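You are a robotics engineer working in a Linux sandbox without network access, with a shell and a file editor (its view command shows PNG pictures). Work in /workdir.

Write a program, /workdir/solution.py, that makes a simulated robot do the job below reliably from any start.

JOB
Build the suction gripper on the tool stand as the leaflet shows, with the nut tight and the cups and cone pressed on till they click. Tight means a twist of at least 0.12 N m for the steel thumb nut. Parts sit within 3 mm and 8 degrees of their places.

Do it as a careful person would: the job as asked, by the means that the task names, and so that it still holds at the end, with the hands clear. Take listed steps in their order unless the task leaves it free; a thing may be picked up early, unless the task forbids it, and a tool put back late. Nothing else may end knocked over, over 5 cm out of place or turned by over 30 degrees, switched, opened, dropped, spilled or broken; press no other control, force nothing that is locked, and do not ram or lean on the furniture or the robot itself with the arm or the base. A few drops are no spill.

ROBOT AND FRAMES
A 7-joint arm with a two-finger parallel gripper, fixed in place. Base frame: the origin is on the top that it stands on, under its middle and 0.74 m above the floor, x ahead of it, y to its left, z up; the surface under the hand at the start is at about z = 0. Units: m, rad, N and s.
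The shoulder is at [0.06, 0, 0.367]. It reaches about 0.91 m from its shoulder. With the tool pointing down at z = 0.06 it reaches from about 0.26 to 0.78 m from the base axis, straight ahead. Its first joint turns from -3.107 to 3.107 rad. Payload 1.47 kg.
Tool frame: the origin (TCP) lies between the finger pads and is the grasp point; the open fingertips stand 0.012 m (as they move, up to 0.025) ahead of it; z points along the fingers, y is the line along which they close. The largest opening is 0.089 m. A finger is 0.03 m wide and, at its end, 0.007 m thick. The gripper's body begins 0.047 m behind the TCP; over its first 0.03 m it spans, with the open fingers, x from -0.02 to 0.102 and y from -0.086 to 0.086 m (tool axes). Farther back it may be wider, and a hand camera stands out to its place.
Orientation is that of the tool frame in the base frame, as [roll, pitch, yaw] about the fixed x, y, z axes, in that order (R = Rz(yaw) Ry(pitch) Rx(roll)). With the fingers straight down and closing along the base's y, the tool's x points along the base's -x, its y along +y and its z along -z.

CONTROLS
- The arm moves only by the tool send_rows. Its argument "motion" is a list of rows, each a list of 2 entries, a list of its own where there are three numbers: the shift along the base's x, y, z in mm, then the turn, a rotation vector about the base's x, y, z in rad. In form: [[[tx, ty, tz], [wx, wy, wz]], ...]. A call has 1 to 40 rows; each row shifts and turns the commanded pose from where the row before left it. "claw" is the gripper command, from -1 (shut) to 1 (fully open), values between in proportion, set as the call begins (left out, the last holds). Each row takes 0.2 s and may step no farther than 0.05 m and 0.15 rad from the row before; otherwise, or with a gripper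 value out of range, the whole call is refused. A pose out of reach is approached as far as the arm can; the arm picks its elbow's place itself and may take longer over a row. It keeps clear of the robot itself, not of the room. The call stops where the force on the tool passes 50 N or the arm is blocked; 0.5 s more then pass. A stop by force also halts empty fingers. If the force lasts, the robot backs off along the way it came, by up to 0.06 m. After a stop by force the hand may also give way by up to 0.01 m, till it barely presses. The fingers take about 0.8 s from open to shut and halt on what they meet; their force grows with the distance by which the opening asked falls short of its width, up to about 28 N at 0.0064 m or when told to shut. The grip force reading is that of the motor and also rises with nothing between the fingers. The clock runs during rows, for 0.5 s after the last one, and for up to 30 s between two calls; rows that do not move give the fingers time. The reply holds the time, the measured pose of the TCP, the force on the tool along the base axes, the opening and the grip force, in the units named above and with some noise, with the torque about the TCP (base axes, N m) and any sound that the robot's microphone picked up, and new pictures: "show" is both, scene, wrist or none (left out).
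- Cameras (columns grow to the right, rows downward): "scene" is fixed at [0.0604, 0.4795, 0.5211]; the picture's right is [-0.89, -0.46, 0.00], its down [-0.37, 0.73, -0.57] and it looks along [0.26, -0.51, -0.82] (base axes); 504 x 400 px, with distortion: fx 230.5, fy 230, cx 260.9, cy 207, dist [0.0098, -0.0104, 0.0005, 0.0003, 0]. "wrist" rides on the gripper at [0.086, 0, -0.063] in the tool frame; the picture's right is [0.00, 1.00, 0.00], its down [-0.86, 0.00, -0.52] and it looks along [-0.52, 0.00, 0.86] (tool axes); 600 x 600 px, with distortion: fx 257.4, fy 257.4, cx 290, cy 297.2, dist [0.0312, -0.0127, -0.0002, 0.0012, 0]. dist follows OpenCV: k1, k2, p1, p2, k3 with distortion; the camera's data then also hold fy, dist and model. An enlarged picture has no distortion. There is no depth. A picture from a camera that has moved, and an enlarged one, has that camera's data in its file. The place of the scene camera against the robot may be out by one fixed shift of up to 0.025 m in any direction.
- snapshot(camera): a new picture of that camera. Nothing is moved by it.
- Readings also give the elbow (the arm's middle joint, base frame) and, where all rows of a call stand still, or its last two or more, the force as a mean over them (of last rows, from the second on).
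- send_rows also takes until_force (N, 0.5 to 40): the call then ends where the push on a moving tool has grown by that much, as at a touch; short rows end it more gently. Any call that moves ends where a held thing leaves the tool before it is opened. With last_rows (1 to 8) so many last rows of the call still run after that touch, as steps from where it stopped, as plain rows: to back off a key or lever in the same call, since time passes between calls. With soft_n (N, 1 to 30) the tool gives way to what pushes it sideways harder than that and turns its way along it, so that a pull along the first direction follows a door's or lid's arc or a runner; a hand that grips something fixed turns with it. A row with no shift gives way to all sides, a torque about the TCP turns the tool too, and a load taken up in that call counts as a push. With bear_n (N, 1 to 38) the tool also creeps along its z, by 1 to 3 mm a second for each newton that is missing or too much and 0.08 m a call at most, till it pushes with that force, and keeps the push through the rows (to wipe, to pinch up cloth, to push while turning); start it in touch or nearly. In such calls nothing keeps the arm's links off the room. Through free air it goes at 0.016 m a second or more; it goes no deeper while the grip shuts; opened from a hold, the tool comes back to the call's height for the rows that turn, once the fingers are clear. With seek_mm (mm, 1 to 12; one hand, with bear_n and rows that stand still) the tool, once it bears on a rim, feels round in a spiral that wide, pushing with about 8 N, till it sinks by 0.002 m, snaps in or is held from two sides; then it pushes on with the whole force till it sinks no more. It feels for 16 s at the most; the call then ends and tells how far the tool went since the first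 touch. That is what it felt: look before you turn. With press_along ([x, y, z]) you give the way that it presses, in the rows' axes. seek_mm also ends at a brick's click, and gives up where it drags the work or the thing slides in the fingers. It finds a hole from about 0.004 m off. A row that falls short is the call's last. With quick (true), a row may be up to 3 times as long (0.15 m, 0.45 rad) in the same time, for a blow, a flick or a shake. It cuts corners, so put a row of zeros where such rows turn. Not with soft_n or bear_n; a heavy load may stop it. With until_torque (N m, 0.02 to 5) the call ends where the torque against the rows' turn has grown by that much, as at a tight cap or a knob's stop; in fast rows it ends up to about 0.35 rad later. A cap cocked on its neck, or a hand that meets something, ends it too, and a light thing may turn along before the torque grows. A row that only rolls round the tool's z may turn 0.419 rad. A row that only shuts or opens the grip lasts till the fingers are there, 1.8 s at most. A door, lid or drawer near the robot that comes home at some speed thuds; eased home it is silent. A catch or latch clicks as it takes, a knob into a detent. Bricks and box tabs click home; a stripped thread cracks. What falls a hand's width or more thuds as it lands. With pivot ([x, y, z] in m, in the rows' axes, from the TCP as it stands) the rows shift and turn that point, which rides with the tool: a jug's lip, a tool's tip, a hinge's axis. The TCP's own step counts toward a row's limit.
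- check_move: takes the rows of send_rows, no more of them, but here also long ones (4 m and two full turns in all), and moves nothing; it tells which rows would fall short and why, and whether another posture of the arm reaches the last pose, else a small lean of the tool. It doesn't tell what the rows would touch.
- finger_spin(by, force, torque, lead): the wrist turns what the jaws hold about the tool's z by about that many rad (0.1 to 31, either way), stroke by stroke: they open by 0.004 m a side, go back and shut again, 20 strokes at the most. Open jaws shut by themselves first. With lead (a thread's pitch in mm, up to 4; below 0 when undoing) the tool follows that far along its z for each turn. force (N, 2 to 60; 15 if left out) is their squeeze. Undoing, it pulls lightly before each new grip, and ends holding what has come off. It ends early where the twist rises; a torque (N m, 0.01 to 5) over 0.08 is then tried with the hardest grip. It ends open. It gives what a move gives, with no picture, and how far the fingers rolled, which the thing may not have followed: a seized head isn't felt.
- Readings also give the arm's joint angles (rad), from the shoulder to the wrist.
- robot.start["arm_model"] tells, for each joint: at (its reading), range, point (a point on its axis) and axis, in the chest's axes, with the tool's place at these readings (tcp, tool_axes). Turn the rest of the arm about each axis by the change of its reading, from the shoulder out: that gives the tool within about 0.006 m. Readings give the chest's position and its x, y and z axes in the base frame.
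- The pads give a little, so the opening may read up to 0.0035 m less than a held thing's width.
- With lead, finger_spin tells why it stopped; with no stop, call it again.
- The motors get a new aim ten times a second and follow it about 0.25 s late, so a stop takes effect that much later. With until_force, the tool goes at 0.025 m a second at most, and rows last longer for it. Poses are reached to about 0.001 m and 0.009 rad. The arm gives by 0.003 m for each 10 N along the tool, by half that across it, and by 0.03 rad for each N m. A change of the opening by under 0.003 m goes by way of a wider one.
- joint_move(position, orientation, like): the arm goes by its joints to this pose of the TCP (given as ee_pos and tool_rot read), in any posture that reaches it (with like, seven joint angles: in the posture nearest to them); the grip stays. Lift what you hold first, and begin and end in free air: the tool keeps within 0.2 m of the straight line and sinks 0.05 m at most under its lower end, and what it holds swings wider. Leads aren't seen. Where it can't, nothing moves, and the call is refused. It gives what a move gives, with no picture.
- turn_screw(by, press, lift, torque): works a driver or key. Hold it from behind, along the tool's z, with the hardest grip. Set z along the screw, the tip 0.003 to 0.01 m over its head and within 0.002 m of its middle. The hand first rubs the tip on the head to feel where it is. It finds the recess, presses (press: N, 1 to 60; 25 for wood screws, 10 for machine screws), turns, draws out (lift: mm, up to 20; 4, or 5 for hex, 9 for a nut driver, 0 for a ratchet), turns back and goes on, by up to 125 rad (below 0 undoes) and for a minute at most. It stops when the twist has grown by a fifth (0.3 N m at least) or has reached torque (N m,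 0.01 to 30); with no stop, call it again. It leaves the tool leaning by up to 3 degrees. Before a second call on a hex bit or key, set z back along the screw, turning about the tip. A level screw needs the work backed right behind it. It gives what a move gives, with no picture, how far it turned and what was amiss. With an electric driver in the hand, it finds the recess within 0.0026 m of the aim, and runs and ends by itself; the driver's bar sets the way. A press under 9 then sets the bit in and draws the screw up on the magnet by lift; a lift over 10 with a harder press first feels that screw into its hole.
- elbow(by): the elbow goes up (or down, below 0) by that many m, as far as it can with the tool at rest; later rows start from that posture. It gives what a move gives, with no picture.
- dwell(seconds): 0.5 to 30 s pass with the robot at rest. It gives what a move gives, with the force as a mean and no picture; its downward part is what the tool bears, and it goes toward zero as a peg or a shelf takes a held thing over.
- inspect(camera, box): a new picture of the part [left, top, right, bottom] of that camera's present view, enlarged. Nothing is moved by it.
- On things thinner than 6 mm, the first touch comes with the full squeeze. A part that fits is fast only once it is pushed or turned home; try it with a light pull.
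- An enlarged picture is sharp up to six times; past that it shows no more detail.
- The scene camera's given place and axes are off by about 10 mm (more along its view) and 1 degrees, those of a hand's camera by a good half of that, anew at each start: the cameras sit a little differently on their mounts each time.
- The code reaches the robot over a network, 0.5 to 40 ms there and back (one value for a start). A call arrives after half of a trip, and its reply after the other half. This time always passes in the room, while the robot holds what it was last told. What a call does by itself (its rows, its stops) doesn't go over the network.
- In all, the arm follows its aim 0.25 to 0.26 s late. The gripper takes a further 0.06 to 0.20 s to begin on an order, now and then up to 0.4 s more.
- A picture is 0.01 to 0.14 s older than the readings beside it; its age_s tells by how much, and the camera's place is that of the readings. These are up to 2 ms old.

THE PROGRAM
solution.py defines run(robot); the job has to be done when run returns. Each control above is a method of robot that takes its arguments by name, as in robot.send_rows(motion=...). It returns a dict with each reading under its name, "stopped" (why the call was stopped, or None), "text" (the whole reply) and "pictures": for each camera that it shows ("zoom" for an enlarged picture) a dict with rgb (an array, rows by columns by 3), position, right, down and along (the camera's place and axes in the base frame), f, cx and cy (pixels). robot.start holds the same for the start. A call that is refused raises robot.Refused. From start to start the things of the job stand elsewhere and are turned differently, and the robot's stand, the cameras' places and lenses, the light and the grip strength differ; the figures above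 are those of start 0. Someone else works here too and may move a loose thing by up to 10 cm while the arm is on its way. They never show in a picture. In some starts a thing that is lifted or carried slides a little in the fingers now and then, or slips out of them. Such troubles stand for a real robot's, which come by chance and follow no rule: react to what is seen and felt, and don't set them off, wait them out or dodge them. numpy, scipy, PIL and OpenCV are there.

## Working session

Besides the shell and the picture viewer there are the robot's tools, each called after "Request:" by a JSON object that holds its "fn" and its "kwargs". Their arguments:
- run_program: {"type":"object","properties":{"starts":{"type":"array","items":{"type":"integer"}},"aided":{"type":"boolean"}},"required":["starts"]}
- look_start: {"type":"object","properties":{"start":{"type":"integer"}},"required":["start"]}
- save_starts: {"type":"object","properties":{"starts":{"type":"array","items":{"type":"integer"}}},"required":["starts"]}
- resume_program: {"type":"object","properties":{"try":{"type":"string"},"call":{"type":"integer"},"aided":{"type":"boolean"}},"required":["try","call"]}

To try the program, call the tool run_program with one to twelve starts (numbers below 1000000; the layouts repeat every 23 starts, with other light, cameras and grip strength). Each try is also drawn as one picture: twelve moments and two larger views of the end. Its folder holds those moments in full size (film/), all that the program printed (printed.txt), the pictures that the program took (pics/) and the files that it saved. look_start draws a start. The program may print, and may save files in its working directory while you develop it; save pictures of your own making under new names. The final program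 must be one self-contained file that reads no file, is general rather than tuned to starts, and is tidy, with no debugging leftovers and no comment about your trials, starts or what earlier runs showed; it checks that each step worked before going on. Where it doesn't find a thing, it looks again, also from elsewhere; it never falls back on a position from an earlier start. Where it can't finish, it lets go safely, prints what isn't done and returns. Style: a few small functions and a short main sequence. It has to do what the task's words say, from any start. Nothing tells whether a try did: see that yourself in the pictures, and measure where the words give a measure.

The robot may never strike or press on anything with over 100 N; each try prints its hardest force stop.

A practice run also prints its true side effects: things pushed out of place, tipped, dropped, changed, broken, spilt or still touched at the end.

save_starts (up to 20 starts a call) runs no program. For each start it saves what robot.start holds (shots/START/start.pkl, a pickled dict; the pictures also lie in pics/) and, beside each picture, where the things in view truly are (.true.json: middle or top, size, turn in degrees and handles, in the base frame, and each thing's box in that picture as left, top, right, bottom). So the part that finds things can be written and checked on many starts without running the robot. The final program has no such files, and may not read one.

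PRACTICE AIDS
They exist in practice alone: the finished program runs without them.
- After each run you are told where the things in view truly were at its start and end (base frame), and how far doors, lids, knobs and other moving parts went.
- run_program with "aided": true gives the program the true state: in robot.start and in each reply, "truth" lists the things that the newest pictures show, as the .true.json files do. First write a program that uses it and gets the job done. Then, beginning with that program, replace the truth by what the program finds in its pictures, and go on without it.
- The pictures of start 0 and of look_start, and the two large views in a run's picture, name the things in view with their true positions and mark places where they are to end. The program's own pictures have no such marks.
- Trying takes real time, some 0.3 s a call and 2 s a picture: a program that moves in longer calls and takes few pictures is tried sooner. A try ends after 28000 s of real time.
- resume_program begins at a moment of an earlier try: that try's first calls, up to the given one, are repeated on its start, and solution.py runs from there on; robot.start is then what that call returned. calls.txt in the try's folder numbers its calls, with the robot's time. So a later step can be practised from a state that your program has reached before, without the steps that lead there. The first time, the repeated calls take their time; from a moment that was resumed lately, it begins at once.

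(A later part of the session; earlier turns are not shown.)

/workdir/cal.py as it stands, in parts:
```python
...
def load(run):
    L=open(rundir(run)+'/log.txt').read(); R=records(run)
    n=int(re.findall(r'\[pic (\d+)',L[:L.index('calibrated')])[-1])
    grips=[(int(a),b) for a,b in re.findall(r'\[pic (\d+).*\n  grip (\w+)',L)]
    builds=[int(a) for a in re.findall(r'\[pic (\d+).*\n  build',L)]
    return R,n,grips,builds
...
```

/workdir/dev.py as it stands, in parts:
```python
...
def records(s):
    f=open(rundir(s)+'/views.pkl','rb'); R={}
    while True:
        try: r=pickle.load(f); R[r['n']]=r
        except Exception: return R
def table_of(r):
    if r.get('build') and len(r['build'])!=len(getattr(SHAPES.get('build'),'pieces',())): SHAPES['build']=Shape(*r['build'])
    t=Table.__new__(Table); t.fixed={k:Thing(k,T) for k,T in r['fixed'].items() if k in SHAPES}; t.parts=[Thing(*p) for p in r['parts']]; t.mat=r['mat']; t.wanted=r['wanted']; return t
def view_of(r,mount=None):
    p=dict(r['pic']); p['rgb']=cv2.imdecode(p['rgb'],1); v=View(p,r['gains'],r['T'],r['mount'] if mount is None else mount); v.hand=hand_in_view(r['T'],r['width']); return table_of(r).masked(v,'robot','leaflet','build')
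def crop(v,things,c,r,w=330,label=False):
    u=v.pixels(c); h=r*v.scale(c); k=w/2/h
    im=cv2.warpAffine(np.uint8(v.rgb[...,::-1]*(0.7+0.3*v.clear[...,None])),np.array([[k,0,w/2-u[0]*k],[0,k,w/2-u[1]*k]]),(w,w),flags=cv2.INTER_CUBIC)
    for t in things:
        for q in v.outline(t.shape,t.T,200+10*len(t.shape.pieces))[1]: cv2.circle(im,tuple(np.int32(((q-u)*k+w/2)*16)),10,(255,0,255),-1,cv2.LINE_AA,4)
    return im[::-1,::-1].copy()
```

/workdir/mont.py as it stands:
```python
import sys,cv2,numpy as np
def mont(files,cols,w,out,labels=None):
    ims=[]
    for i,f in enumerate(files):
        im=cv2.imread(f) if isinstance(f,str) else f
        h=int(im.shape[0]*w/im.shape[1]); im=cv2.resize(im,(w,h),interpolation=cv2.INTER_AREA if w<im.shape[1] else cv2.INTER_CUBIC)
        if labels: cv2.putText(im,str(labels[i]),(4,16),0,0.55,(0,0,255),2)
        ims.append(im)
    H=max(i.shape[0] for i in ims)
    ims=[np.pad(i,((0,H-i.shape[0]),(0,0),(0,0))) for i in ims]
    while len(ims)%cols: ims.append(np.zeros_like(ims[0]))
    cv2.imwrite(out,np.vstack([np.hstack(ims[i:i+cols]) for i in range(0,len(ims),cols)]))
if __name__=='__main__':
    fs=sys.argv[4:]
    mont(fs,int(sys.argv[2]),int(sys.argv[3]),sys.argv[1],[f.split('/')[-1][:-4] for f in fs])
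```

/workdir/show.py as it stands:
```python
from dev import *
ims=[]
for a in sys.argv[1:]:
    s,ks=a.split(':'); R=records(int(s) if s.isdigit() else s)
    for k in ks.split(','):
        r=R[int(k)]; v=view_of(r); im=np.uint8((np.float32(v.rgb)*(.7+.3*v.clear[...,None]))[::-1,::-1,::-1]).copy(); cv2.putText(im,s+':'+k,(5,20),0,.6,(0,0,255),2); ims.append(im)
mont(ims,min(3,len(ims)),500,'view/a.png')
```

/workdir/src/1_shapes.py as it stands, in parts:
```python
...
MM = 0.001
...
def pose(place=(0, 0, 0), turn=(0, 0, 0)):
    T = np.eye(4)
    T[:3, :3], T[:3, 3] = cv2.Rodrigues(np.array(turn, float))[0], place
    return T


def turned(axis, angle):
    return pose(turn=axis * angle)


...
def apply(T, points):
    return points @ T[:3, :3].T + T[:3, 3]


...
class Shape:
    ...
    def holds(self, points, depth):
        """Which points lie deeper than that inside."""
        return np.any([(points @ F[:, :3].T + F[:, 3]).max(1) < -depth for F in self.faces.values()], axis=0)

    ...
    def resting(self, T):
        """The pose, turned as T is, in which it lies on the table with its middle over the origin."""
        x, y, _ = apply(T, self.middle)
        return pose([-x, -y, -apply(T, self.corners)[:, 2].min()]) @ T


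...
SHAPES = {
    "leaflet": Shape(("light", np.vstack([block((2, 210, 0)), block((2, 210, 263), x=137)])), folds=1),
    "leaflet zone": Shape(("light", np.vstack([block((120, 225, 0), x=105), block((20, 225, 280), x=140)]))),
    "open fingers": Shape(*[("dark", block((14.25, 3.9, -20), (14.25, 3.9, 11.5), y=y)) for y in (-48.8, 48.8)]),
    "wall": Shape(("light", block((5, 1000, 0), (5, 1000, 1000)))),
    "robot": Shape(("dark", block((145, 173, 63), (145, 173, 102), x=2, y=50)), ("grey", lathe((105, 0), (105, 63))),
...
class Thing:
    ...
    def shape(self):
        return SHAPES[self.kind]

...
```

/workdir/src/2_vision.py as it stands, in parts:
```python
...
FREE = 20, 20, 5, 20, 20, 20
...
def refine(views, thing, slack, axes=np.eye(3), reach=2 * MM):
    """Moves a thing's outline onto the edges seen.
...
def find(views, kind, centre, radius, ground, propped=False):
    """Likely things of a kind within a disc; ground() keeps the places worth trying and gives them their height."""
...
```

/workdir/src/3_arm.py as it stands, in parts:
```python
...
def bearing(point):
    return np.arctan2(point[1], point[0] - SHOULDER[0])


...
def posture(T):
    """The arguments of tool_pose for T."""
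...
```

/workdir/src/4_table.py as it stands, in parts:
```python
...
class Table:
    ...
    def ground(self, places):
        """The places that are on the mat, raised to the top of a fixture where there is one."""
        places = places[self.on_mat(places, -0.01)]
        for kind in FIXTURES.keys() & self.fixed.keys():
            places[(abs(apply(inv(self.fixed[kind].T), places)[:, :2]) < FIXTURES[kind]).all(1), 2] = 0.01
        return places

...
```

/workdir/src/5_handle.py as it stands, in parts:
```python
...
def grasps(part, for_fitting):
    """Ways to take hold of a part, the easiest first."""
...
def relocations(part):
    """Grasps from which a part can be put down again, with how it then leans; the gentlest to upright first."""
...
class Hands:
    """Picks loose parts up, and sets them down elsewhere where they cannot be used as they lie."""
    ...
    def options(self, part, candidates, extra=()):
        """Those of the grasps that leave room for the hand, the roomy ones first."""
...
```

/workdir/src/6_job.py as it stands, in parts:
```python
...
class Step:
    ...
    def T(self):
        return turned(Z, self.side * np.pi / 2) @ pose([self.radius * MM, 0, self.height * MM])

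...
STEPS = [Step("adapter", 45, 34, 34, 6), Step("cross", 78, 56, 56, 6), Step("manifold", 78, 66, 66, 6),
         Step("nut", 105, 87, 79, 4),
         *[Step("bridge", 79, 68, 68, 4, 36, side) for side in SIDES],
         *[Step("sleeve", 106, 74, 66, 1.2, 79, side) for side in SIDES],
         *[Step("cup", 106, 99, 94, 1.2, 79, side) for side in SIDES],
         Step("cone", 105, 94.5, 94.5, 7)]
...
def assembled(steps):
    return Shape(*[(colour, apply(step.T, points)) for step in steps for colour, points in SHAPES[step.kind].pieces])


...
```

```bash
cd /workdir; cat > lg.sh <<'E'
#!/bin/bash
# lg.sh RUN pattern before after [max]
grep -v "^      \|tare" runs/$1/log.txt | grep -m${5:-1} -B$3 -A$4 "$2" | cut -c1-${W:-230}
E
chmod +x lg.sh; ./lg.sh 021_start11 "STEP" 0 24; echo; ./lg.sh 021_start5 "SETBACK" 4 16; echo; ./lg.sh 021_start6 "SETBACK" 6 3 2
```

```text
STEP Step(kind='adapter', entry=45, release=34, height=34, push=6, radius=0, side=0)
   unreachable [ 0.8387  0.5872  0.1612 -0.      0.      0.8818] would fall short: row 6, 7, 8, 9 (row 6: joint 7 at its end (1 is at the shoulder); short by 0.006 m and 0.052 rad; another posture of the arm reaches the last pose)
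   unreachable [ 0.8397  0.5558  0.1594 -0.0048  0.25    0.8808] would fall short: row 9 (row 9: joint 7 at its end (1 is at the shoulder); short by 0.01 m and 0.122 rad; another posture of the arm reaches the last pose)
   unreachable [ 0.8378  0.6182  0.1551  0.0043 -0.25    0.8827] would fall short: row 5, 6, 7, 8, 9 (row 5: joint 7 at its end (1 is at the shoulder); short by 0.014 m and 0.105 rad; another posture of the arm reaches the last po
   unreachable [ 0.8694  0.6028  0.2051 -0.      0.      0.8511] would fall short: row 6, 7, 8, 9 (row 6: joint 6, 7 at its end (1 is at the shoulder); short by 0.012 m and 0.07 rad; another posture of the arm reaches the last pos
   unreachable [ 0.8439  0.5811  0.1612 -0.      0.      1.3766] would fall short: row 7, 8, 9, 10, 11, 12, 13 (row 7: joint 7 at its end (1 is at the shoulder); short by 0.008 m and 0.105 rad; another posture of the arm reaches t
   unreachable [ 0.8293  0.5912  0.1612 -0.      0.      0.3912] would fall short: row 5 (row 5: joint 7 at its end (1 is at the shoulder); short by 0.021 m and 0.105 rad; another posture of the arm reaches the last pose)
   [pic 34 t=324 real=422 q=[0.4, 0.5, 0.7, 2.1, 1.8, -0.4, -2.7]]
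   unreachable [ 0.8018  0.5869  0.1612 -0.     -0.     -0.8813] would fall short: row 16 (row 16: the arm is stretched; short by 0.004 m and 0.122 rad; another posture of the arm reaches the last pose)
   [pic 35 t=328 real=425 q=[0.4, 0.8, 0.6, 1.4, 2.5, -0.8, -1.8]]
  study [0.4544 0.4231 0.0351] [adapter(455.4 423.5 35.5 y20.8 l0.0 s0.72), adapter(455.4 423.5 35.5 y20.8 l0.0 s0.72)]
     -> [adapter(455.4 423.5 35.5 y20.8 l0.0 s0.72)]
   unreachable [ 0.8197  0.5794  0.0288  0.     -0.      0.0667] would fall short: row 9, 10, 11 (row 9: the arm is stretched; short by 0.002 m and 0.052 rad; another posture of the arm reaches the last pose)
   unreachable [ 0.8197  0.5794  0.0288  0.      0.     -0.1079] would fall short: row 9, 10 (row 9: the arm is stretched; short by 0.011 m and 0.017 rad; another posture of the arm reaches the last pose)
   unreachable [ 0.8197  0.5794  0.0288  0.     -0.      0.2412] would fall short: row 11, 12, 13 (row 11: joint 7 at its end (1 is at the shoulder); short by 0.001 m and 0.052 rad; another posture of the arm reaches the last pose
   unreachable [ 0.8197  0.5794  0.0288  0.      0.     -0.2824] would fall short: row 7, 8 (row 7: the arm is stretched; short by 0.011 m and 0.017 rad; another posture of the arm reaches the last pose)
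   unreachable [ 0.8197  0.5794  0.0288  0.     -0.      0.4157] would fall short: row 12, 13, 14 (row 12: joint 7 at its end (1 is at the shoulder); short by 0.003 m and 0.105 rad; another posture of the arm reaches the last pose
   unreachable [ 0.8197  0.5794  0.0288  0.      0.     -0.4569] would fall short: row 5, 6, 7 (row 5: the arm is stretched; short by 0.004 m and 0.017 rad; another posture of the arm reaches the last pose)
   unreachable [ 0.8197  0.5794  0.0288  0.     -0.      0.5903] would fall short: row 13, 14, 15, 16 (row 13: joint 7 at its end (1 is at the shoulder); short by 0.002 m and 0.087 rad; another posture of the arm reaches the last 
   unreachable [ 0.8197  0.5794  0.0288  0.      0.     -0.6315] would fall short: row 4, 6 (row 4: the arm is stretched; short by 0.004 m and 0.017 rad; another posture of the arm reaches the last pose)
   unreachable [ 0.8197  0.5794  0.0288  0.     -0.      0.7648] would fall short: row 13, 14, 15, 16, 17 (row 13: joint 7 at its end (1 is at the shoulder); short by 0.002 m and 0.105 rad; another posture of the arm reaches the l
   unreachable [ 0.8197  0.5794  0.0288  0.      0.     -0.806 ] would fall short: row 4, 6 (row 4: the arm is stretched; short by 0.004 m and 0.017 rad; another posture of the arm reaches the last pose)
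   unreachable [ 0.8197  0.5794  0.0288  0.     -0.      0.9393] would fall short: row 14, 15, 16, 17, 18, 19 (row 14: joint 7 at its end (1 is at the shoulder); short by 0.003 m and 0.14 rad; another posture of the arm reaches th
   unreachable [ 0.8197  0.5794  0.0288  0.      0.     -0.9805] would fall short: row 4, 6 (row 4: the arm is stretched; short by 0.004 m and 0.017 rad; another posture of the arm reaches the last pose)
   unreachable [ 0.8197  0.5794  0.0288  0.     -0.      1.1139] would fall short: row 14, 15, 16, 17, 18, 19, 20 (row 14: joint 7 at its end (1 is at the shoulder); short by 0.004 m and 0.157 rad; another posture of the arm reach

     -> [bridge(64.4 269.3 13.3 y69.3 l0.0 s0.86)]
   [pic 92 t=1047 real=1049 q=[0.8, -0.0, 0.8, 2.9, 0.1, 0.2, 0.2]]
  grip bridge(64.4 269.3 13.3 y69.3 l0.0 s0.86) bridge(64.7 269.7 13.3 y69.4 l0.0 s0.90) [ 1.5494  0.2731  0.0401 -0.     -0.     -0.339 ] [0. 0. 1.] [-0.004  -0.      0.0269] ([0.065, 0.269, 0.014], 69.0, 0)
   ! send_rows 1064.4 [0.3295, 0.076, 0.1611] [-0.69  1.28 -0.62] heard: thud stopped in row 8: the held thing left the tool; the commanded pose is now the measured one
SETBACK the part slipped out of the fingers
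   elbow 0.04154805340636114 [0.047, -0.658, 0.197, 2.609, 0.138, 1.178, 0.103]
   [pic 93 t=1070 real=1066 q=[0.1, -0.6, 0.2, 2.6, 0.1, 1.2, -0.1]]
  turned up bridge(390.0 46.9 6.2 y-102.6 l90.0 s0.63)
STEP Step(kind='bridge', entry=79, release=68, height=68, push=4, radius=36, side=3)
   [pic 94 t=1077 real=1070 q=[-0.3, -0.4, 0.2, 2.6, 0.1, 0.9, 0.7]]
   [pic 95 t=1081 real=1074 q=[0.1, -0.4, 0.0, 2.7, -0.0, 0.9, -0.8]]
  build build(359.1 -13.0 70.0 y44.7 l0.0 s0.00) [-0.1 0.1 0.1 | 0.0 0.0 -0.0] 0.76
  sight bridge ['[1.5 0.7 0.2 | -2.9 2.0 0.5] 0.00', '[1.5 0.7 0.2 | -2.9 2.0 0.5] 0.00'] False
   [pic 96 t=1084 real=1076 q=[0.2, 0.0, 0.1, 2.7, -0.0, 0.4, -0.8]]
   [pic 97 t=1088 real=1080 q=[0.3, 0.6, -0.2, 1.9, 0.1, 1.2, 0.8]]
  study [0.39   0.0469 0.0062] []
     -> []
   [pic 98 t=1092 real=1083 q=[0.5, -0.2, 0.1, 2.3, -0.3, 1.2, 0.6]]
  turned up bridge(389.3 45.3 6.1 y-103.4 l90.0 s0.61)
   [pic 99 t=1098 real=1088 q=[0.2, 0.5, -0.1, 1.9, 0.1, 1.2, 0.8]]
   [pic 100 t=1102 real=1091 q=[0.1, 0.0, 0.1, 2.7, -0.0, 0.4, -0.8]]

  grip cross(170.3 -746.8 25.0 y4.6 l0.0 s0.77) cross(170.2 -746.7 25.0 y4.6 l0.0 s0.81) [-1.4214  0.7574  0.0275  0.3435  0.3952  0.7156] [0. 0. 1.] [-0.004  -0.      0.0005] ([0.17, -0.747, 0.025], -175.0, 0)
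   elbow 0.048431167589922726 [0.33, -0.48, -2.887, 2.902, -0.29, -0.684, -0.363]
  put down cross(-180.0 -260.0 25.4 y-68.6 l0.0 s0.00) [-2.3134  0.3567  0.0277  0.1688  0.4939  0.3304] 0.0004
   UNFOLD 0.076144638011683 [0.042, -0.459, -2.564, 2.932, -0.098, -0.614, -0.55]
     -> []
   UNFOLD 0.15703950940846556 [-0.78, 0.667, -2.321, 2.114, -2.166, -1.375, 1.824]
SETBACK joint_move was refused: it found no way there; nothing moved
STEP Step(kind='cross', entry=78, release=56, height=56, push=6, radius=0, side=0)
   UNFOLD 0.15332146831333202 [-0.785, 0.665, -2.419, 2.018, -2.215, -1.501, 1.847]
   UNFOLD 0.1552303368140765 [-0.785, 0.665, -2.419, 2.019, -2.215, -1.501, 1.847]
--
     -> []
  turned up sleeve(188.0 -257.0 5.0 y-112.3 l9.0 s0.86)
  turned up sleeve(396.5 -726.1 2.3 y-95.6 l28.7 s0.69)
   UNFOLD 0.13743930465938126 [-0.541, 0.981, -1.841, 1.492, -1.939, -1.663, 3.058]
     -> []
   UNFOLD 0.13312910466330427 [-0.538, 0.953, -1.834, 1.478, -1.96, -1.655, 3.06]
SETBACK the arm fell short of its aim
STEP Step(kind='cross', entry=78, release=56, height=56, push=6, radius=0, side=0)
   UNFOLD 0.1315418591092878 [-0.525, 0.915, -1.836, 1.471, -1.993, -1.651, 3.058]
   [pic 48 t=602 real=705 q=[-1.4, -0.1, -0.5, 2.0, -0.1, 1.4, -0.7]]
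```

View /workdir/runs/021_start5/film.png

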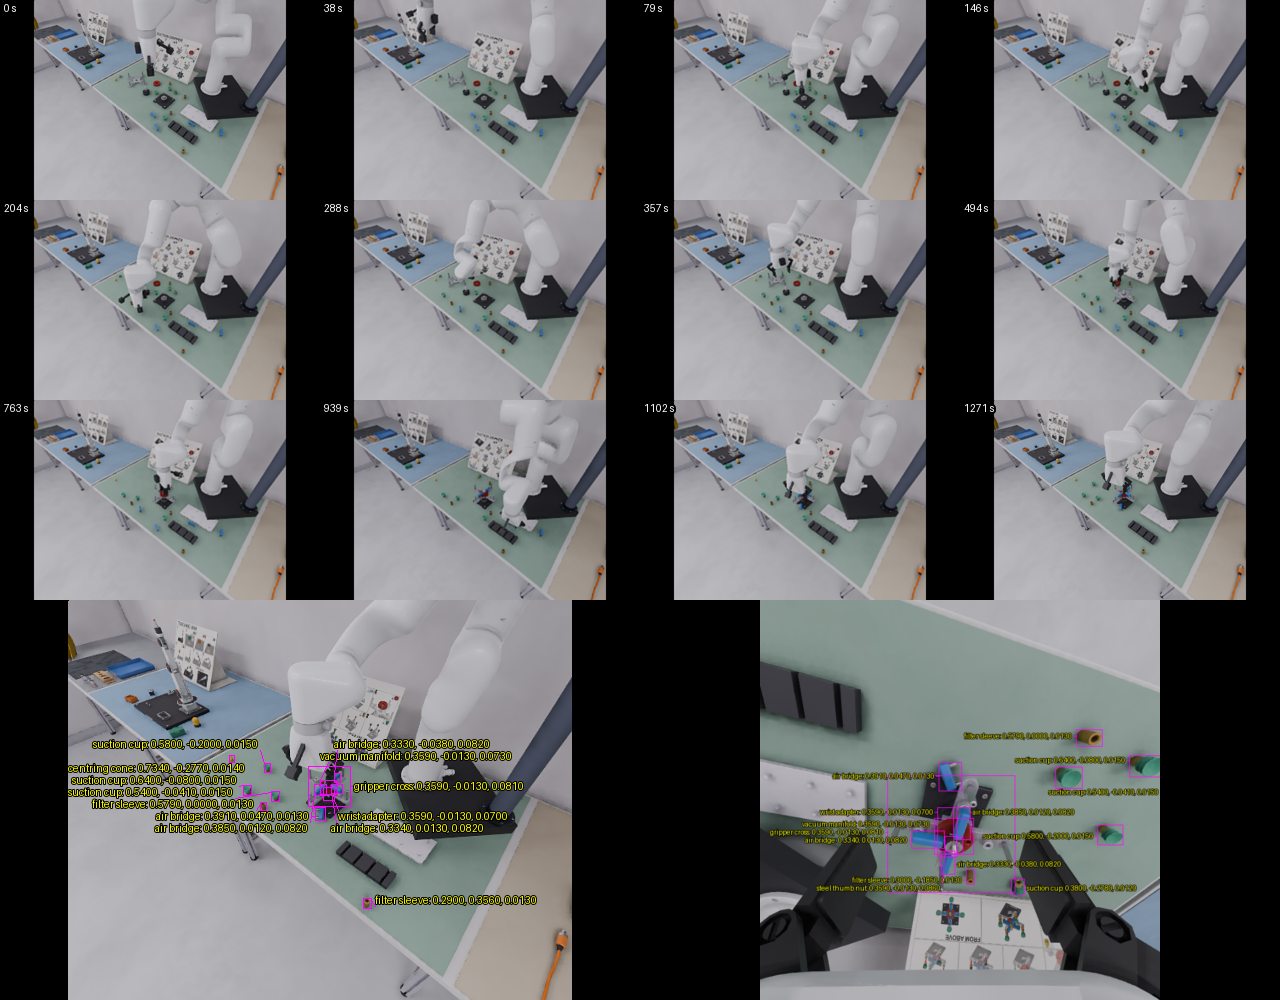

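```bash
cd /workdir && W=170 ./lg.sh 021_start11 "STEP" 42 0 | grep -v "study\|  ->"; echo; W=170 ./lg.sh 021_start6 "grip cross" 6 42 | grep -v "study\|  ->"; python3 - <<'E'
import pickle
s=pickle.load(open('/workdir/shots/0/start.pkl','rb')); m=s['arm_model']; print(m)
E
python3 show.py 021_start5:93,94,96,97,98,99
```

```text
CLEAR [bridge(146.2 130.1 13.3 y63.3 l0.0 s0.79), sleeve(202.9 325.2 12.9 y11.6 l0.0 s0.83), cup(216.9 108.0 14.5 y2.8 l0.0 s0.72), cup(236.3 226.1 24.8 y0.8 l0.0 s0.61)]
   [pic 22 t=138 real=277 q=[1.0, -0.3, -0.0, 3.0, -0.0, 0.7, 0.9]]
   [pic 23 t=143 real=279 q=[1.1, 0.1, -0.1, 2.7, 0.0, 0.9, -0.4]]
   [pic 24 t=150 real=289 q=[0.4, 0.2, -0.2, 2.8, 0.7, 0.8, -3.1]]
  grip bridge(146.2 130.1 13.3 y63.5 l0.0 s0.82) bridge(146.3 130.0 13.3 y63.5 l0.0 s0.95) [ 0.8867  0.1587  0.0327  0.6812 -0.153   1.7918] [ 0.5751 -0.2872  0.766 ] [-0
  put down bridge(580.0 80.0 13.7 y-81.2 l0.0 s0.00) [ 0.1527  0.5104  0.0334 -0.0018  0.696  -0.0007] 0.0004
CLEAR [sleeve(202.9 325.2 12.9 y11.6 l0.0 s0.83), cup(216.9 108.0 14.5 y2.8 l0.0 s0.72), cup(236.3 226.1 24.8 y0.8 l0.0 s0.61)]
   [pic 25 t=189 real=324 q=[0.0, 0.4, 0.6, 2.4, 2.8, -0.7, -1.9]]
   elbow 0.1619770859506601 [-0.41, 0.782, 1.312, 2.45, 2.286, -0.963, -3.049]
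   [pic 26 t=194 real=327 q=[-0.4, 0.8, 1.3, 2.4, 2.3, -1.0, -3.0]]
   elbow 0.06923635029582734 [-0.049, 0.483, 0.761, 2.498, 2.635, -0.616, -2.534]
   [pic 27 t=200 real=333 q=[-0.0, 0.5, 0.8, 2.5, 2.6, -0.6, -2.5]]
  grip cup(217.6 107.7 14.6 y1.4 l0.0 s0.80) cup(217.5 107.9 14.6 y1.4 l0.0 s0.88) [ 0.5979  0.1963  0.0373  0.013  -0.2615 -0.0497] [0. 0. 1.] [ 0.0006 -0.      0.0234] 
   elbow 0.02234984019653987 [0.075, 1.037, 0.202, 1.262, 2.948, -1.121, -3.009]
  put down cup(500.0 80.0 15.0 y-19.4 l0.0 s0.00) [ 0.1798  0.4524  0.0374  0.0006 -0.262  -0.    ] 0.0004
CLEAR [sleeve(202.9 325.2 12.9 y11.6 l0.0 s0.83), cup(236.3 226.1 24.8 y0.8 l0.0 s0.61)]
   elbow 0.0540354436704761 [0.639, 0.494, 0.627, 2.087, 2.698, -0.691, -1.836]
   [pic 28 t=243 real=362 q=[0.6, 0.5, 0.6, 2.1, 2.7, -0.7, -1.8]]
   elbow 0.14548606334278455 [0.298, 0.834, 1.23, 2.162, 2.112, -0.953, -3.051]
   [pic 29 t=248 real=365 q=[0.3, 0.8, 1.2, 2.2, 2.1, -1.0, -3.1]]
   elbow 0.05654168866897785 [0.714, 0.562, 0.604, 2.14, 2.569, -0.599, -2.539]
   [pic 30 t=256 real=372 q=[0.7, 0.6, 0.6, 2.1, 2.6, -0.6, -2.5]]
  grip sleeve(202.5 325.0 13.2 y14.5 l0.0 s0.88) sleeve(202.6 325.2 13.2 y14.5 l0.0 s0.91) [ 1.1575  0.3549  0.0372  0.      0.     -0.0318] [0. 0. 1.] [-0.     0.     0.
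  put down sleeve(360.0 380.0 13.6 y2.0 l0.0 s0.00) [ 0.9023  0.4844  0.038   0.0046 -0.      0.0002] 0.0004
CLEAR [cup(236.3 226.1 24.8 y0.8 l0.0 s0.61)]
   elbow 0.13148201180104838 [-0.136, 0.606, 1.363, 2.428, 2.253, -0.801, -3.053]
   [pic 31 t=284 real=389 q=[-0.1, 0.6, 1.4, 2.4, 2.3, -0.8, -3.1]]
   elbow 0.04813773275653397 [0.175, 0.309, 0.833, 2.347, 2.737, -0.618, -1.834]
   [pic 32 t=289 real=393 q=[0.2, 0.3, 0.8, 2.3, 2.7, -0.6, -1.8]]
   [pic 33 t=296 real=401 q=[0.2, 0.4, 0.9, 2.4, 2.5, -0.5, -2.1]]
  grip cup(236.0 226.2 24.6 y3.0 l0.0 s0.68) cup(235.9 226.5 24.6 y2.9 l0.0 s0.58) [ 0.9096  0.2866  0.0481 -0.     -0.     -0.3341] [0. 0. 1.] [0.     0.     0.0235] ([0
   elbow 0.011840735994813728 [0.672, 0.927, 0.147, 1.37, 2.99, -0.862, -3.032]
  put down cup(420.0 340.0 15.0 y13.5 l0.0 s0.00) [ 0.7568  0.4956  0.0381  0.0006 -0.005   0.    ] 0.0004
STEP Step(kind='adapter', entry=45, release=34, height=34, push=6, radius=0, side=0)

STEP Step(kind='cross', entry=78, release=56, height=56, push=6, radius=0, side=0)
   [pic 41 t=420 real=541 q=[-1.3, 0.9, -0.1, 1.1, 0.1, 0.9, -0.9]]
   [pic 42 t=425 real=544 q=[-1.2, 1.0, -0.4, 1.1, 0.5, 0.9, 0.6]]
   [pic 43 t=431 real=549 q=[-1.6, 1.1, 0.2, 1.1, 0.4, 0.6, -1.2]]
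  grip cross(170.3 -746.8 25.0 y4.6 l0.0 s0.77) cross(170.2 -746.7 25.0 y4.6 l0.0 s0.81) [-1.4214  0.7574  0.0275  0.3435  0.3952  0.7156] [0. 0. 1.] [-0.004  -0.      0.
   elbow 0.048431167589922726 [0.33, -0.48, -2.887, 2.902, -0.29, -0.684, -0.363]
  put down cross(-180.0 -260.0 25.4 y-68.6 l0.0 s0.00) [-2.3134  0.3567  0.0277  0.1688  0.4939  0.3304] 0.0004
   UNFOLD 0.076144638011683 [0.042, -0.459, -2.564, 2.932, -0.098, -0.614, -0.55]
   UNFOLD 0.15703950940846556 [-0.78, 0.667, -2.321, 2.114, -2.166, -1.375, 1.824]
SETBACK joint_move was refused: it found no way there; nothing moved
STEP Step(kind='cross', entry=78, release=56, height=56, push=6, radius=0, side=0)
   UNFOLD 0.15332146831333202 [-0.785, 0.665, -2.419, 2.018, -2.215, -1.501, 1.847]
   UNFOLD 0.1552303368140765 [-0.785, 0.665, -2.419, 2.019, -2.215, -1.501, 1.847]
   ! joint_move 479.1 [-0.136, -0.2919, 0.4787] [-0.49  0.34  1.86]  the arm was blocked (forearm on something outside); the commanded pose is now the measured one
   UNFOLD 0.12248560125323217 [-0.82, 0.515, -2.229, 2.105, -2.016, -1.597, 1.632]
   ! joint_move 482.2 [-0.1252, -0.3003, 0.4727] [0.61 0.14 1.36]  the arm was blocked (forearm on something outside); the commanded pose is now the measured one
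   UNFOLD 0.12529359103841112 [-0.819, 0.524, -2.21, 2.159, -1.962, -1.613, 1.522]
   ! joint_move 484.4 [-0.1326, -0.302, 0.4691] [ 0.01 -0.56  0.86]  the arm was blocked (forearm on something outside); the commanded pose is now the measured one
   UNFOLD 0.11777837908295707 [-0.86, 0.482, -2.152, 2.135, -1.972, -1.595, 1.548]
   UNFOLD 0.11731806205644939 [-0.86, 0.482, -2.152, 2.136, -1.972, -1.595, 1.548]
   UNFOLD 0.11731806205644939 [-0.86, 0.482, -2.152, 2.136, -1.972, -1.595, 1.548]
   UNFOLD 0.11731806205644939 [-0.86, 0.482, -2.152, 2.136, -1.972, -1.595, 1.548]
   UNFOLD 0.11731806205644939 [-0.86, 0.482, -2.152, 2.136, -1.972, -1.595, 1.548]
   UNFOLD 0.11731806205644939 [-0.86, 0.482, -2.152, 2.136, -1.972, -1.595, 1.548]
   UNFOLD 0.11731806205644939 [-0.86, 0.482, -2.152, 2.136, -1.972, -1.595, 1.548]
   UNFOLD 0.11731806205644939 [-0.86, 0.482, -2.152, 2.136, -1.972, -1.595, 1.548]
   UNFOLD 0.11731806205644939 [-0.86, 0.482, -2.152, 2.136, -1.972, -1.595, 1.548]
   UNFOLD 0.11731806205644939 [-0.86, 0.482, -2.152, 2.136, -1.972, -1.595, 1.548]
   UNFOLD 0.11731806205644939 [-0.86, 0.482, -2.152, 2.136, -1.972, -1.595, 1.548]
   ! joint_move 495.7 [-0.1337, -0.302, 0.4681] [-0.19  0.34  1.26]  the arm was blocked (forearm on something outside); the commanded pose is now the measured one
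   elbow 0.036417258858018685 [0.356, 0.208, -2.522, 1.995, -2.396, -1.314, 1.864]
   elbow 0.01820523365441347 [1.122, 0.072, -1.778, 1.862, -2.869, -1.318, 2.187]
   [pic 44 t=514 real=629 q=[1.3, 0.3, -1.2, 1.8, -2.9, -1.4, 2.1]]
survey 1 [wall(-300.0 0.0 500.0 y180.0 l0.0 s0.00), stand(194.9 -412.5 22.5 y0.0 l0.0 s0.00), build(194.9 -412.5 69.5 y0.0 l0.0 s0.00), rest(314.4 -173.4 8.4 y89.9 l0.0 s
    {'cross': '', 'adapter': '', 'manifold': '', 'bridge': '0.85', 'cup': '0.68', 'sleeve': '', 'cone': '', 'nut': ''}
  turned up nut(312.5 -98.4 12.2 y-0.0 l54.7 s0.62)
   unreachable [-2.0418  0.387   0.3651 -0.0105 -0.1997 -0.7472] would fall short: row 19, 20, 21 (row 19: joint 6, 7 at its end (1 is at the shoulder); short by 0.01 m a
   elbow 0.032133039520139774 [0.78, 0.141, -1.396, 1.915, -3.005, -1.318, 2.749]
   elbow 0.035820437158600456 [0.712, 0.145, -1.644, 1.941, -2.993, -1.297, 2.918]
   elbow 0.05248963626929419 [0.555, 0.211, -1.836, 1.97, -2.932, -1.283, 3.028]
   elbow 0.0929695876388309 [0.213, 0.368, -1.927, 2.011, -2.787, -1.3, 3.023]
   elbow 0.12822935347982015 [-0.105, 0.532, -1.986, 2.053, -2.635, -1.349, 2.983]
   elbow 0.15593165080050067 [-0.393, 0.646, -2.035, 2.087, -2.545, -1.393, 3.018]
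   elbow 0.163529779617195 [-0.576, 0.709, -2.082, 2.124, -2.491, -1.407, 3.051]
   [pic 45 t=544 real=651 q=[-0.6, 0.7, -2.1, 2.1, -2.5, -1.4, 3.1]]
   UNFOLD 0.163529779617195 [-0.576, 0.709, -2.082, 2.124, -2.491, -1.407, 3.051]
{'at': [0.74473, -0.3625, 0.00401, 2.49477, 0.00157, 1.00932, -2.39389], 'range': [[-3.05433, 3.05433], [-2.02458, 2.05949], [-3.05433, 3.05433], [-0.05236, 3.15905], [-3.05433, 3.05433], [-1.65806, 3.10669], [-3.05433, 3.05433]], 'point': [[0.06, 0.0, 0.0], [0.06, 0.0, 0.0], [-0.0164, -0.0704, 0.274], [0.0196, -0.037, 0.2926], [0.2623, 0.1883, 0.1758], [0.2623, 0.1883, 0.1758], [0.3181, 0.2399, 0.0788]], 'axis': [[0.0, 0.0, 1.0], [-0.6778, 0.7352, 0.0], [-0.2607, -0.2404, 0.935], [-0.6805, 0.7327, -0.0014], [0.6207, 0.5755, -0.5325], [-0.6799, 0.7333, -0.0001], [0.0, 0.0, -1.0]], 'slides': [False, False, False, False, False, False, False], 'tcp': [0.3181, 0.2399, -0.071], 'tool_axes': [[-1.0, 0.0, 0.0], [0.0, 1.0, 0.0], [0.0, 0.0, -1.0]]}
```

View /workdir/view/a.png

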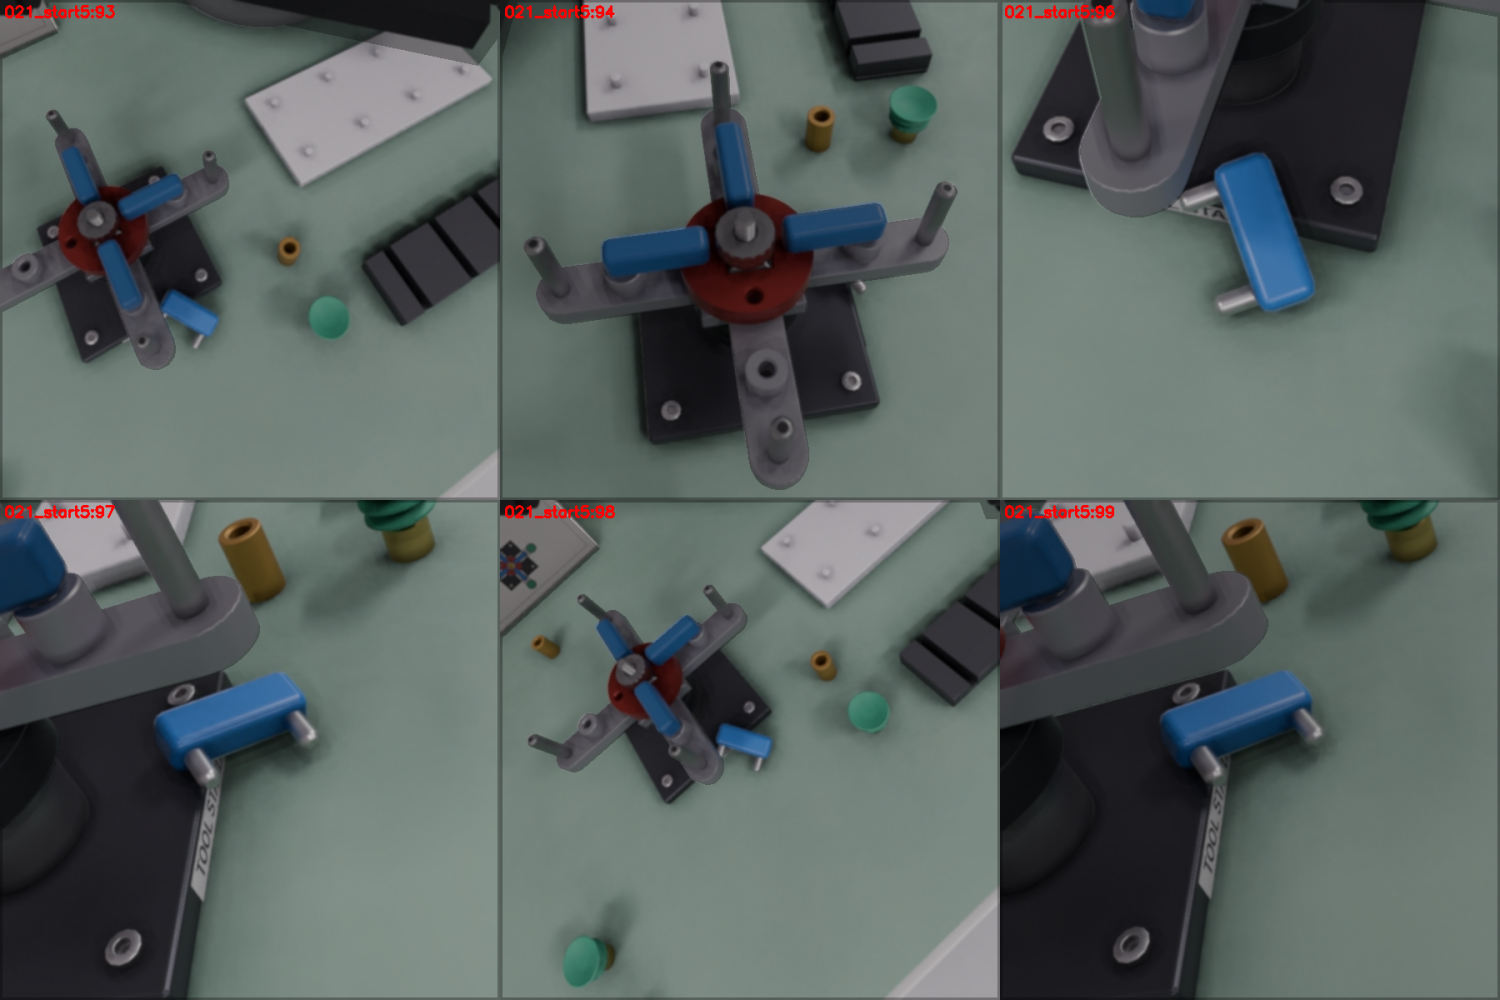

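```bash
cd /workdir && W=200 ./lg.sh 021_start5 "cannot be reached" 8 0 ; cat > t16.py <<'E'
from dev import *
R=records('021_start5'); vs=[view_of(R[k]) for k in (96,97)]; tb=table_of(R[97]); c=np.array([.39,.047,.006])
t=time.time(); f=find(vs,'bridge',c,.03,tb.ground,True); print(f[:4],time.time()-t)
p=[p for p in tb.parts if p.kind=='bridge'][0]; print(p); q=refine(vs,p,FREE,reach=5*MM); print(q); q=refine(vs,q,FREE); print(q)
q=f[0]
mont([crop(v,[q],c,.06,500) for v in vs],2,500,'view/a.png')
tb.parts=[x for x in tb.parts if x is not p]+[q]; h=Hands(None,tb)
t=time.time(); gs=list(itertools.islice(h.options(q,relocations(q)),3)); print([(np.degrees(posture(g.T)[3:]).astype(int),g.width,round(g.cost,1)) for g in gs],round(time.time()-t,1), len(grasps(q,False)),len(relocations(q)))
print(q.T)
E
python3 t16.py
```

```text
     -> [cup(364.7 144.0 14.6 y0.7 l0.0 s0.76)]
   [pic 108 t=1166 real=1139 q=[-0.1, 0.2, 0.5, 2.7, -0.2, 0.3, 0.3]]
  grip cup(364.7 144.0 14.6 y0.7 l0.0 s0.76) cup(364.9 144.0 14.6 y0.7 l0.0 s0.80) [ 0.4416  0.337   0.0381 -0.     -0.     -0.081 ] [0. 0. 1.] [-0.     -0.      0.0235] ([0.54, -0.041, 0.015], -28.0,
  put down cup(580.0 -200.0 15.0 y-41.1 l0.0 s0.00) [-0.3671  0.557   0.0393 -0.0016 -0.002  -0.0001] 0.0004
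   [pic 109 t=1197 real=1158 q=[-0.5, 0.4, 0.3, 2.2, 0.2, 0.9, 0.5]]
   [pic 110 t=1201 real=1161 q=[-0.4, -0.0, 0.6, 2.7, 0.0, 0.5, -0.9]]
  study [0.3909 0.0472 0.0125] [bridge(391.0 47.5 12.9 y-100.2 l78.3 s0.78)]
     -> [bridge(391.0 47.5 12.9 y-100.2 l78.3 s0.78)]
SETBACK the bridge cannot be reached
[bridge(391.0 47.5 12.8 y-100.4 l78.1 s0.77), bridge(390.9 47.4 12.6 y-100.6 l75.2 s0.77), bridge(390.9 47.3 12.4 y-100.7 l74.0 s0.77), bridge(390.9 47.4 12.6 y-100.5 l74.6 s0.76)] 3.7816672325134277
bridge(390.0 46.9 6.2 y-102.6 l90.0 s0.00)
bridge(390.1 47.0 9.3 y-106.0 l87.5 s0.39)
bridge(390.3 46.8 10.3 y-105.2 l85.7 s0.43)
[] 0.0 0 0
[[-0.1721  0.2677 -0.948   0.4036]
 [-0.9359  0.2557  0.2422  0.0443]
 [ 0.3072  0.9289  0.2066  0.0101]
 [ 0.      0.      0.      1.    ]]
```

View /workdir/view/a.png

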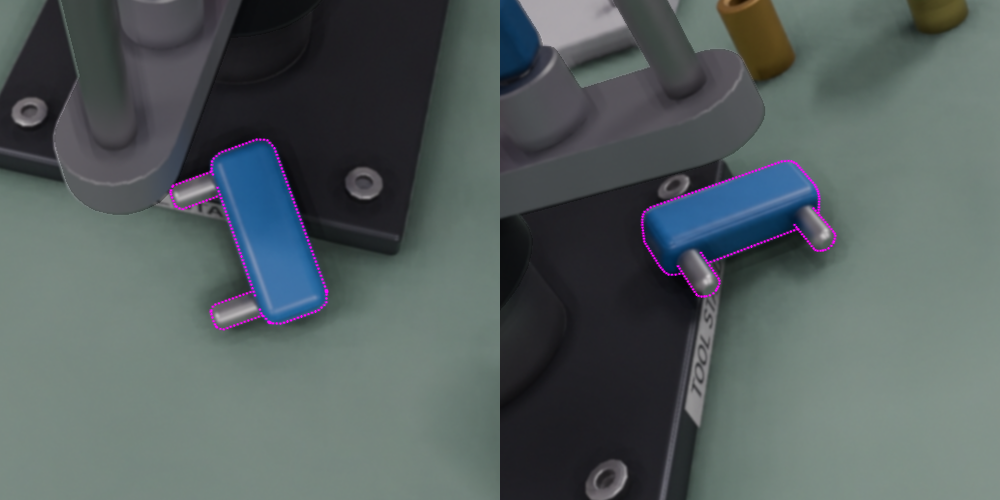

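```bash
cd /workdir && cat > t17.py <<'E'
from dev import *
R=records('021_start10'); tb=table_of(R[max(R)]); h=Hands(None,tb); rng=np.random.default_rng(int(sys.argv[1])); c=tb.fixed['stand'].T[:3,3]
n=0; ok=0
for it in range(int(sys.argv[2])):
    kind=rng.choice(['bridge','sleeve','cup','bridge','sleeve','cup','nut','cone']); sh=SHAPES[kind]
    k={'bridge':6,'sleeve':10,'cup':14,'nut':3,'cone':16}[kind]; SHAPES['build']=assembled(STEPS[:k]); tb.parts=[]
    while True:
        p=c+np.r_[rng.uniform(-.11,.11,2),0]; p=tb.ground(p[None])[0]
        part=Thing(kind,pose(p,Z*rng.uniform(0,7))@sh.resting(sh.rests[rng.choice([0,1,1,1])]))
        st=tb.fixed['stand']
        if norm(p-c)<.11 and norm(p-c)>.04 and not st.shape.holds(apply(inv(st.T),part.skin),.0003).any(): break
    tb.parts=[part]; t=time.time(); g=next(h.options(part,relocations(part)),None); n+=1; ok+=g is not None
    d=turned(Z,-bearing(c))[:3,:3]@(p-c)
    if g is None or len(sys.argv)>3: print(kind,int(np.degrees(part.lean)),(p-c).round(3)*1000,'r%.0f'%(norm(d)*1000),'az %.0f'%np.degrees(np.arctan2(d[1],d[0])),g and (np.degrees(posture(g.T)[3:]).astype(int),round(g.width,3),round(g.cost)),round(time.time()-t),flush=True)
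print(ok,n)
E
(python3 t17.py 0 30 > /tmp/a0 & python3 t17.py 1 30 > /tmp/a1; wait); cat /tmp/a0 /tmp/a1
```

```text
nut 90 [-42.  -3.  10.] r43 az -110 None 19
bridge 90 [-30. -87.   0.] r92 az -43 None 4
cup 0 [-51.   9.  10.] r53 az -124 None 110
cone 90 [ 3. 94.  0.] r94 az 154 None 2
cone 0 [ 14. -53.  10.] r56 az -10 None 52
sleeve 90 [-19.  70.   0.] r73 az 171 None 5
sleeve 90 [-79.  37.   0.] r87 az -140 None 4
sleeve 90 [-67.   6.   0.] r68 az -119 None 3
sleeve 90 [ 54. -71.   0.] r89 az 13 None 5
bridge 90 [ 50. -91.   0.] r103 az 4 None 3
cone 90 [66. -4.  0.] r66 az 62 None 5
sleeve 90 [34. 91.  0.] r97 az 135 None 3
18 30
bridge 90 [-41. -17.  10.] r46 az -92 None 11
bridge 90 [-81. -21.   0.] r83 az -99 None 3
cup 81 [-49. -75.   0.] r89 az -58 None 7
sleeve 90 [-85.  27.   0.] r89 az -132 None 5
cup 81 [ 56. -77.   0.] r95 az 11 None 11
cup 81 [-71. -23.   0.] r74 az -96 None 9
bridge 90 [50. 34. 10.] r61 az 100 None 9
bridge 90 [ 50. -30.  10.] r59 az 35 None 8
cup 81 [-41.  17.  10.] r46 az -137 None 20
nut 90 [42.  0. 10.] r43 az 66 None 20
bridge 90 [-63. -81.   0.] r103 az -62 None 2
cup 81 [  5. -42.  10.] r43 az -18 None 30
cone 90 [ 31. -26.  10.] r42 az 26 None 17
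nut 90 [ 55. -13.  10.] r57 az 53 None 20
16 30
```

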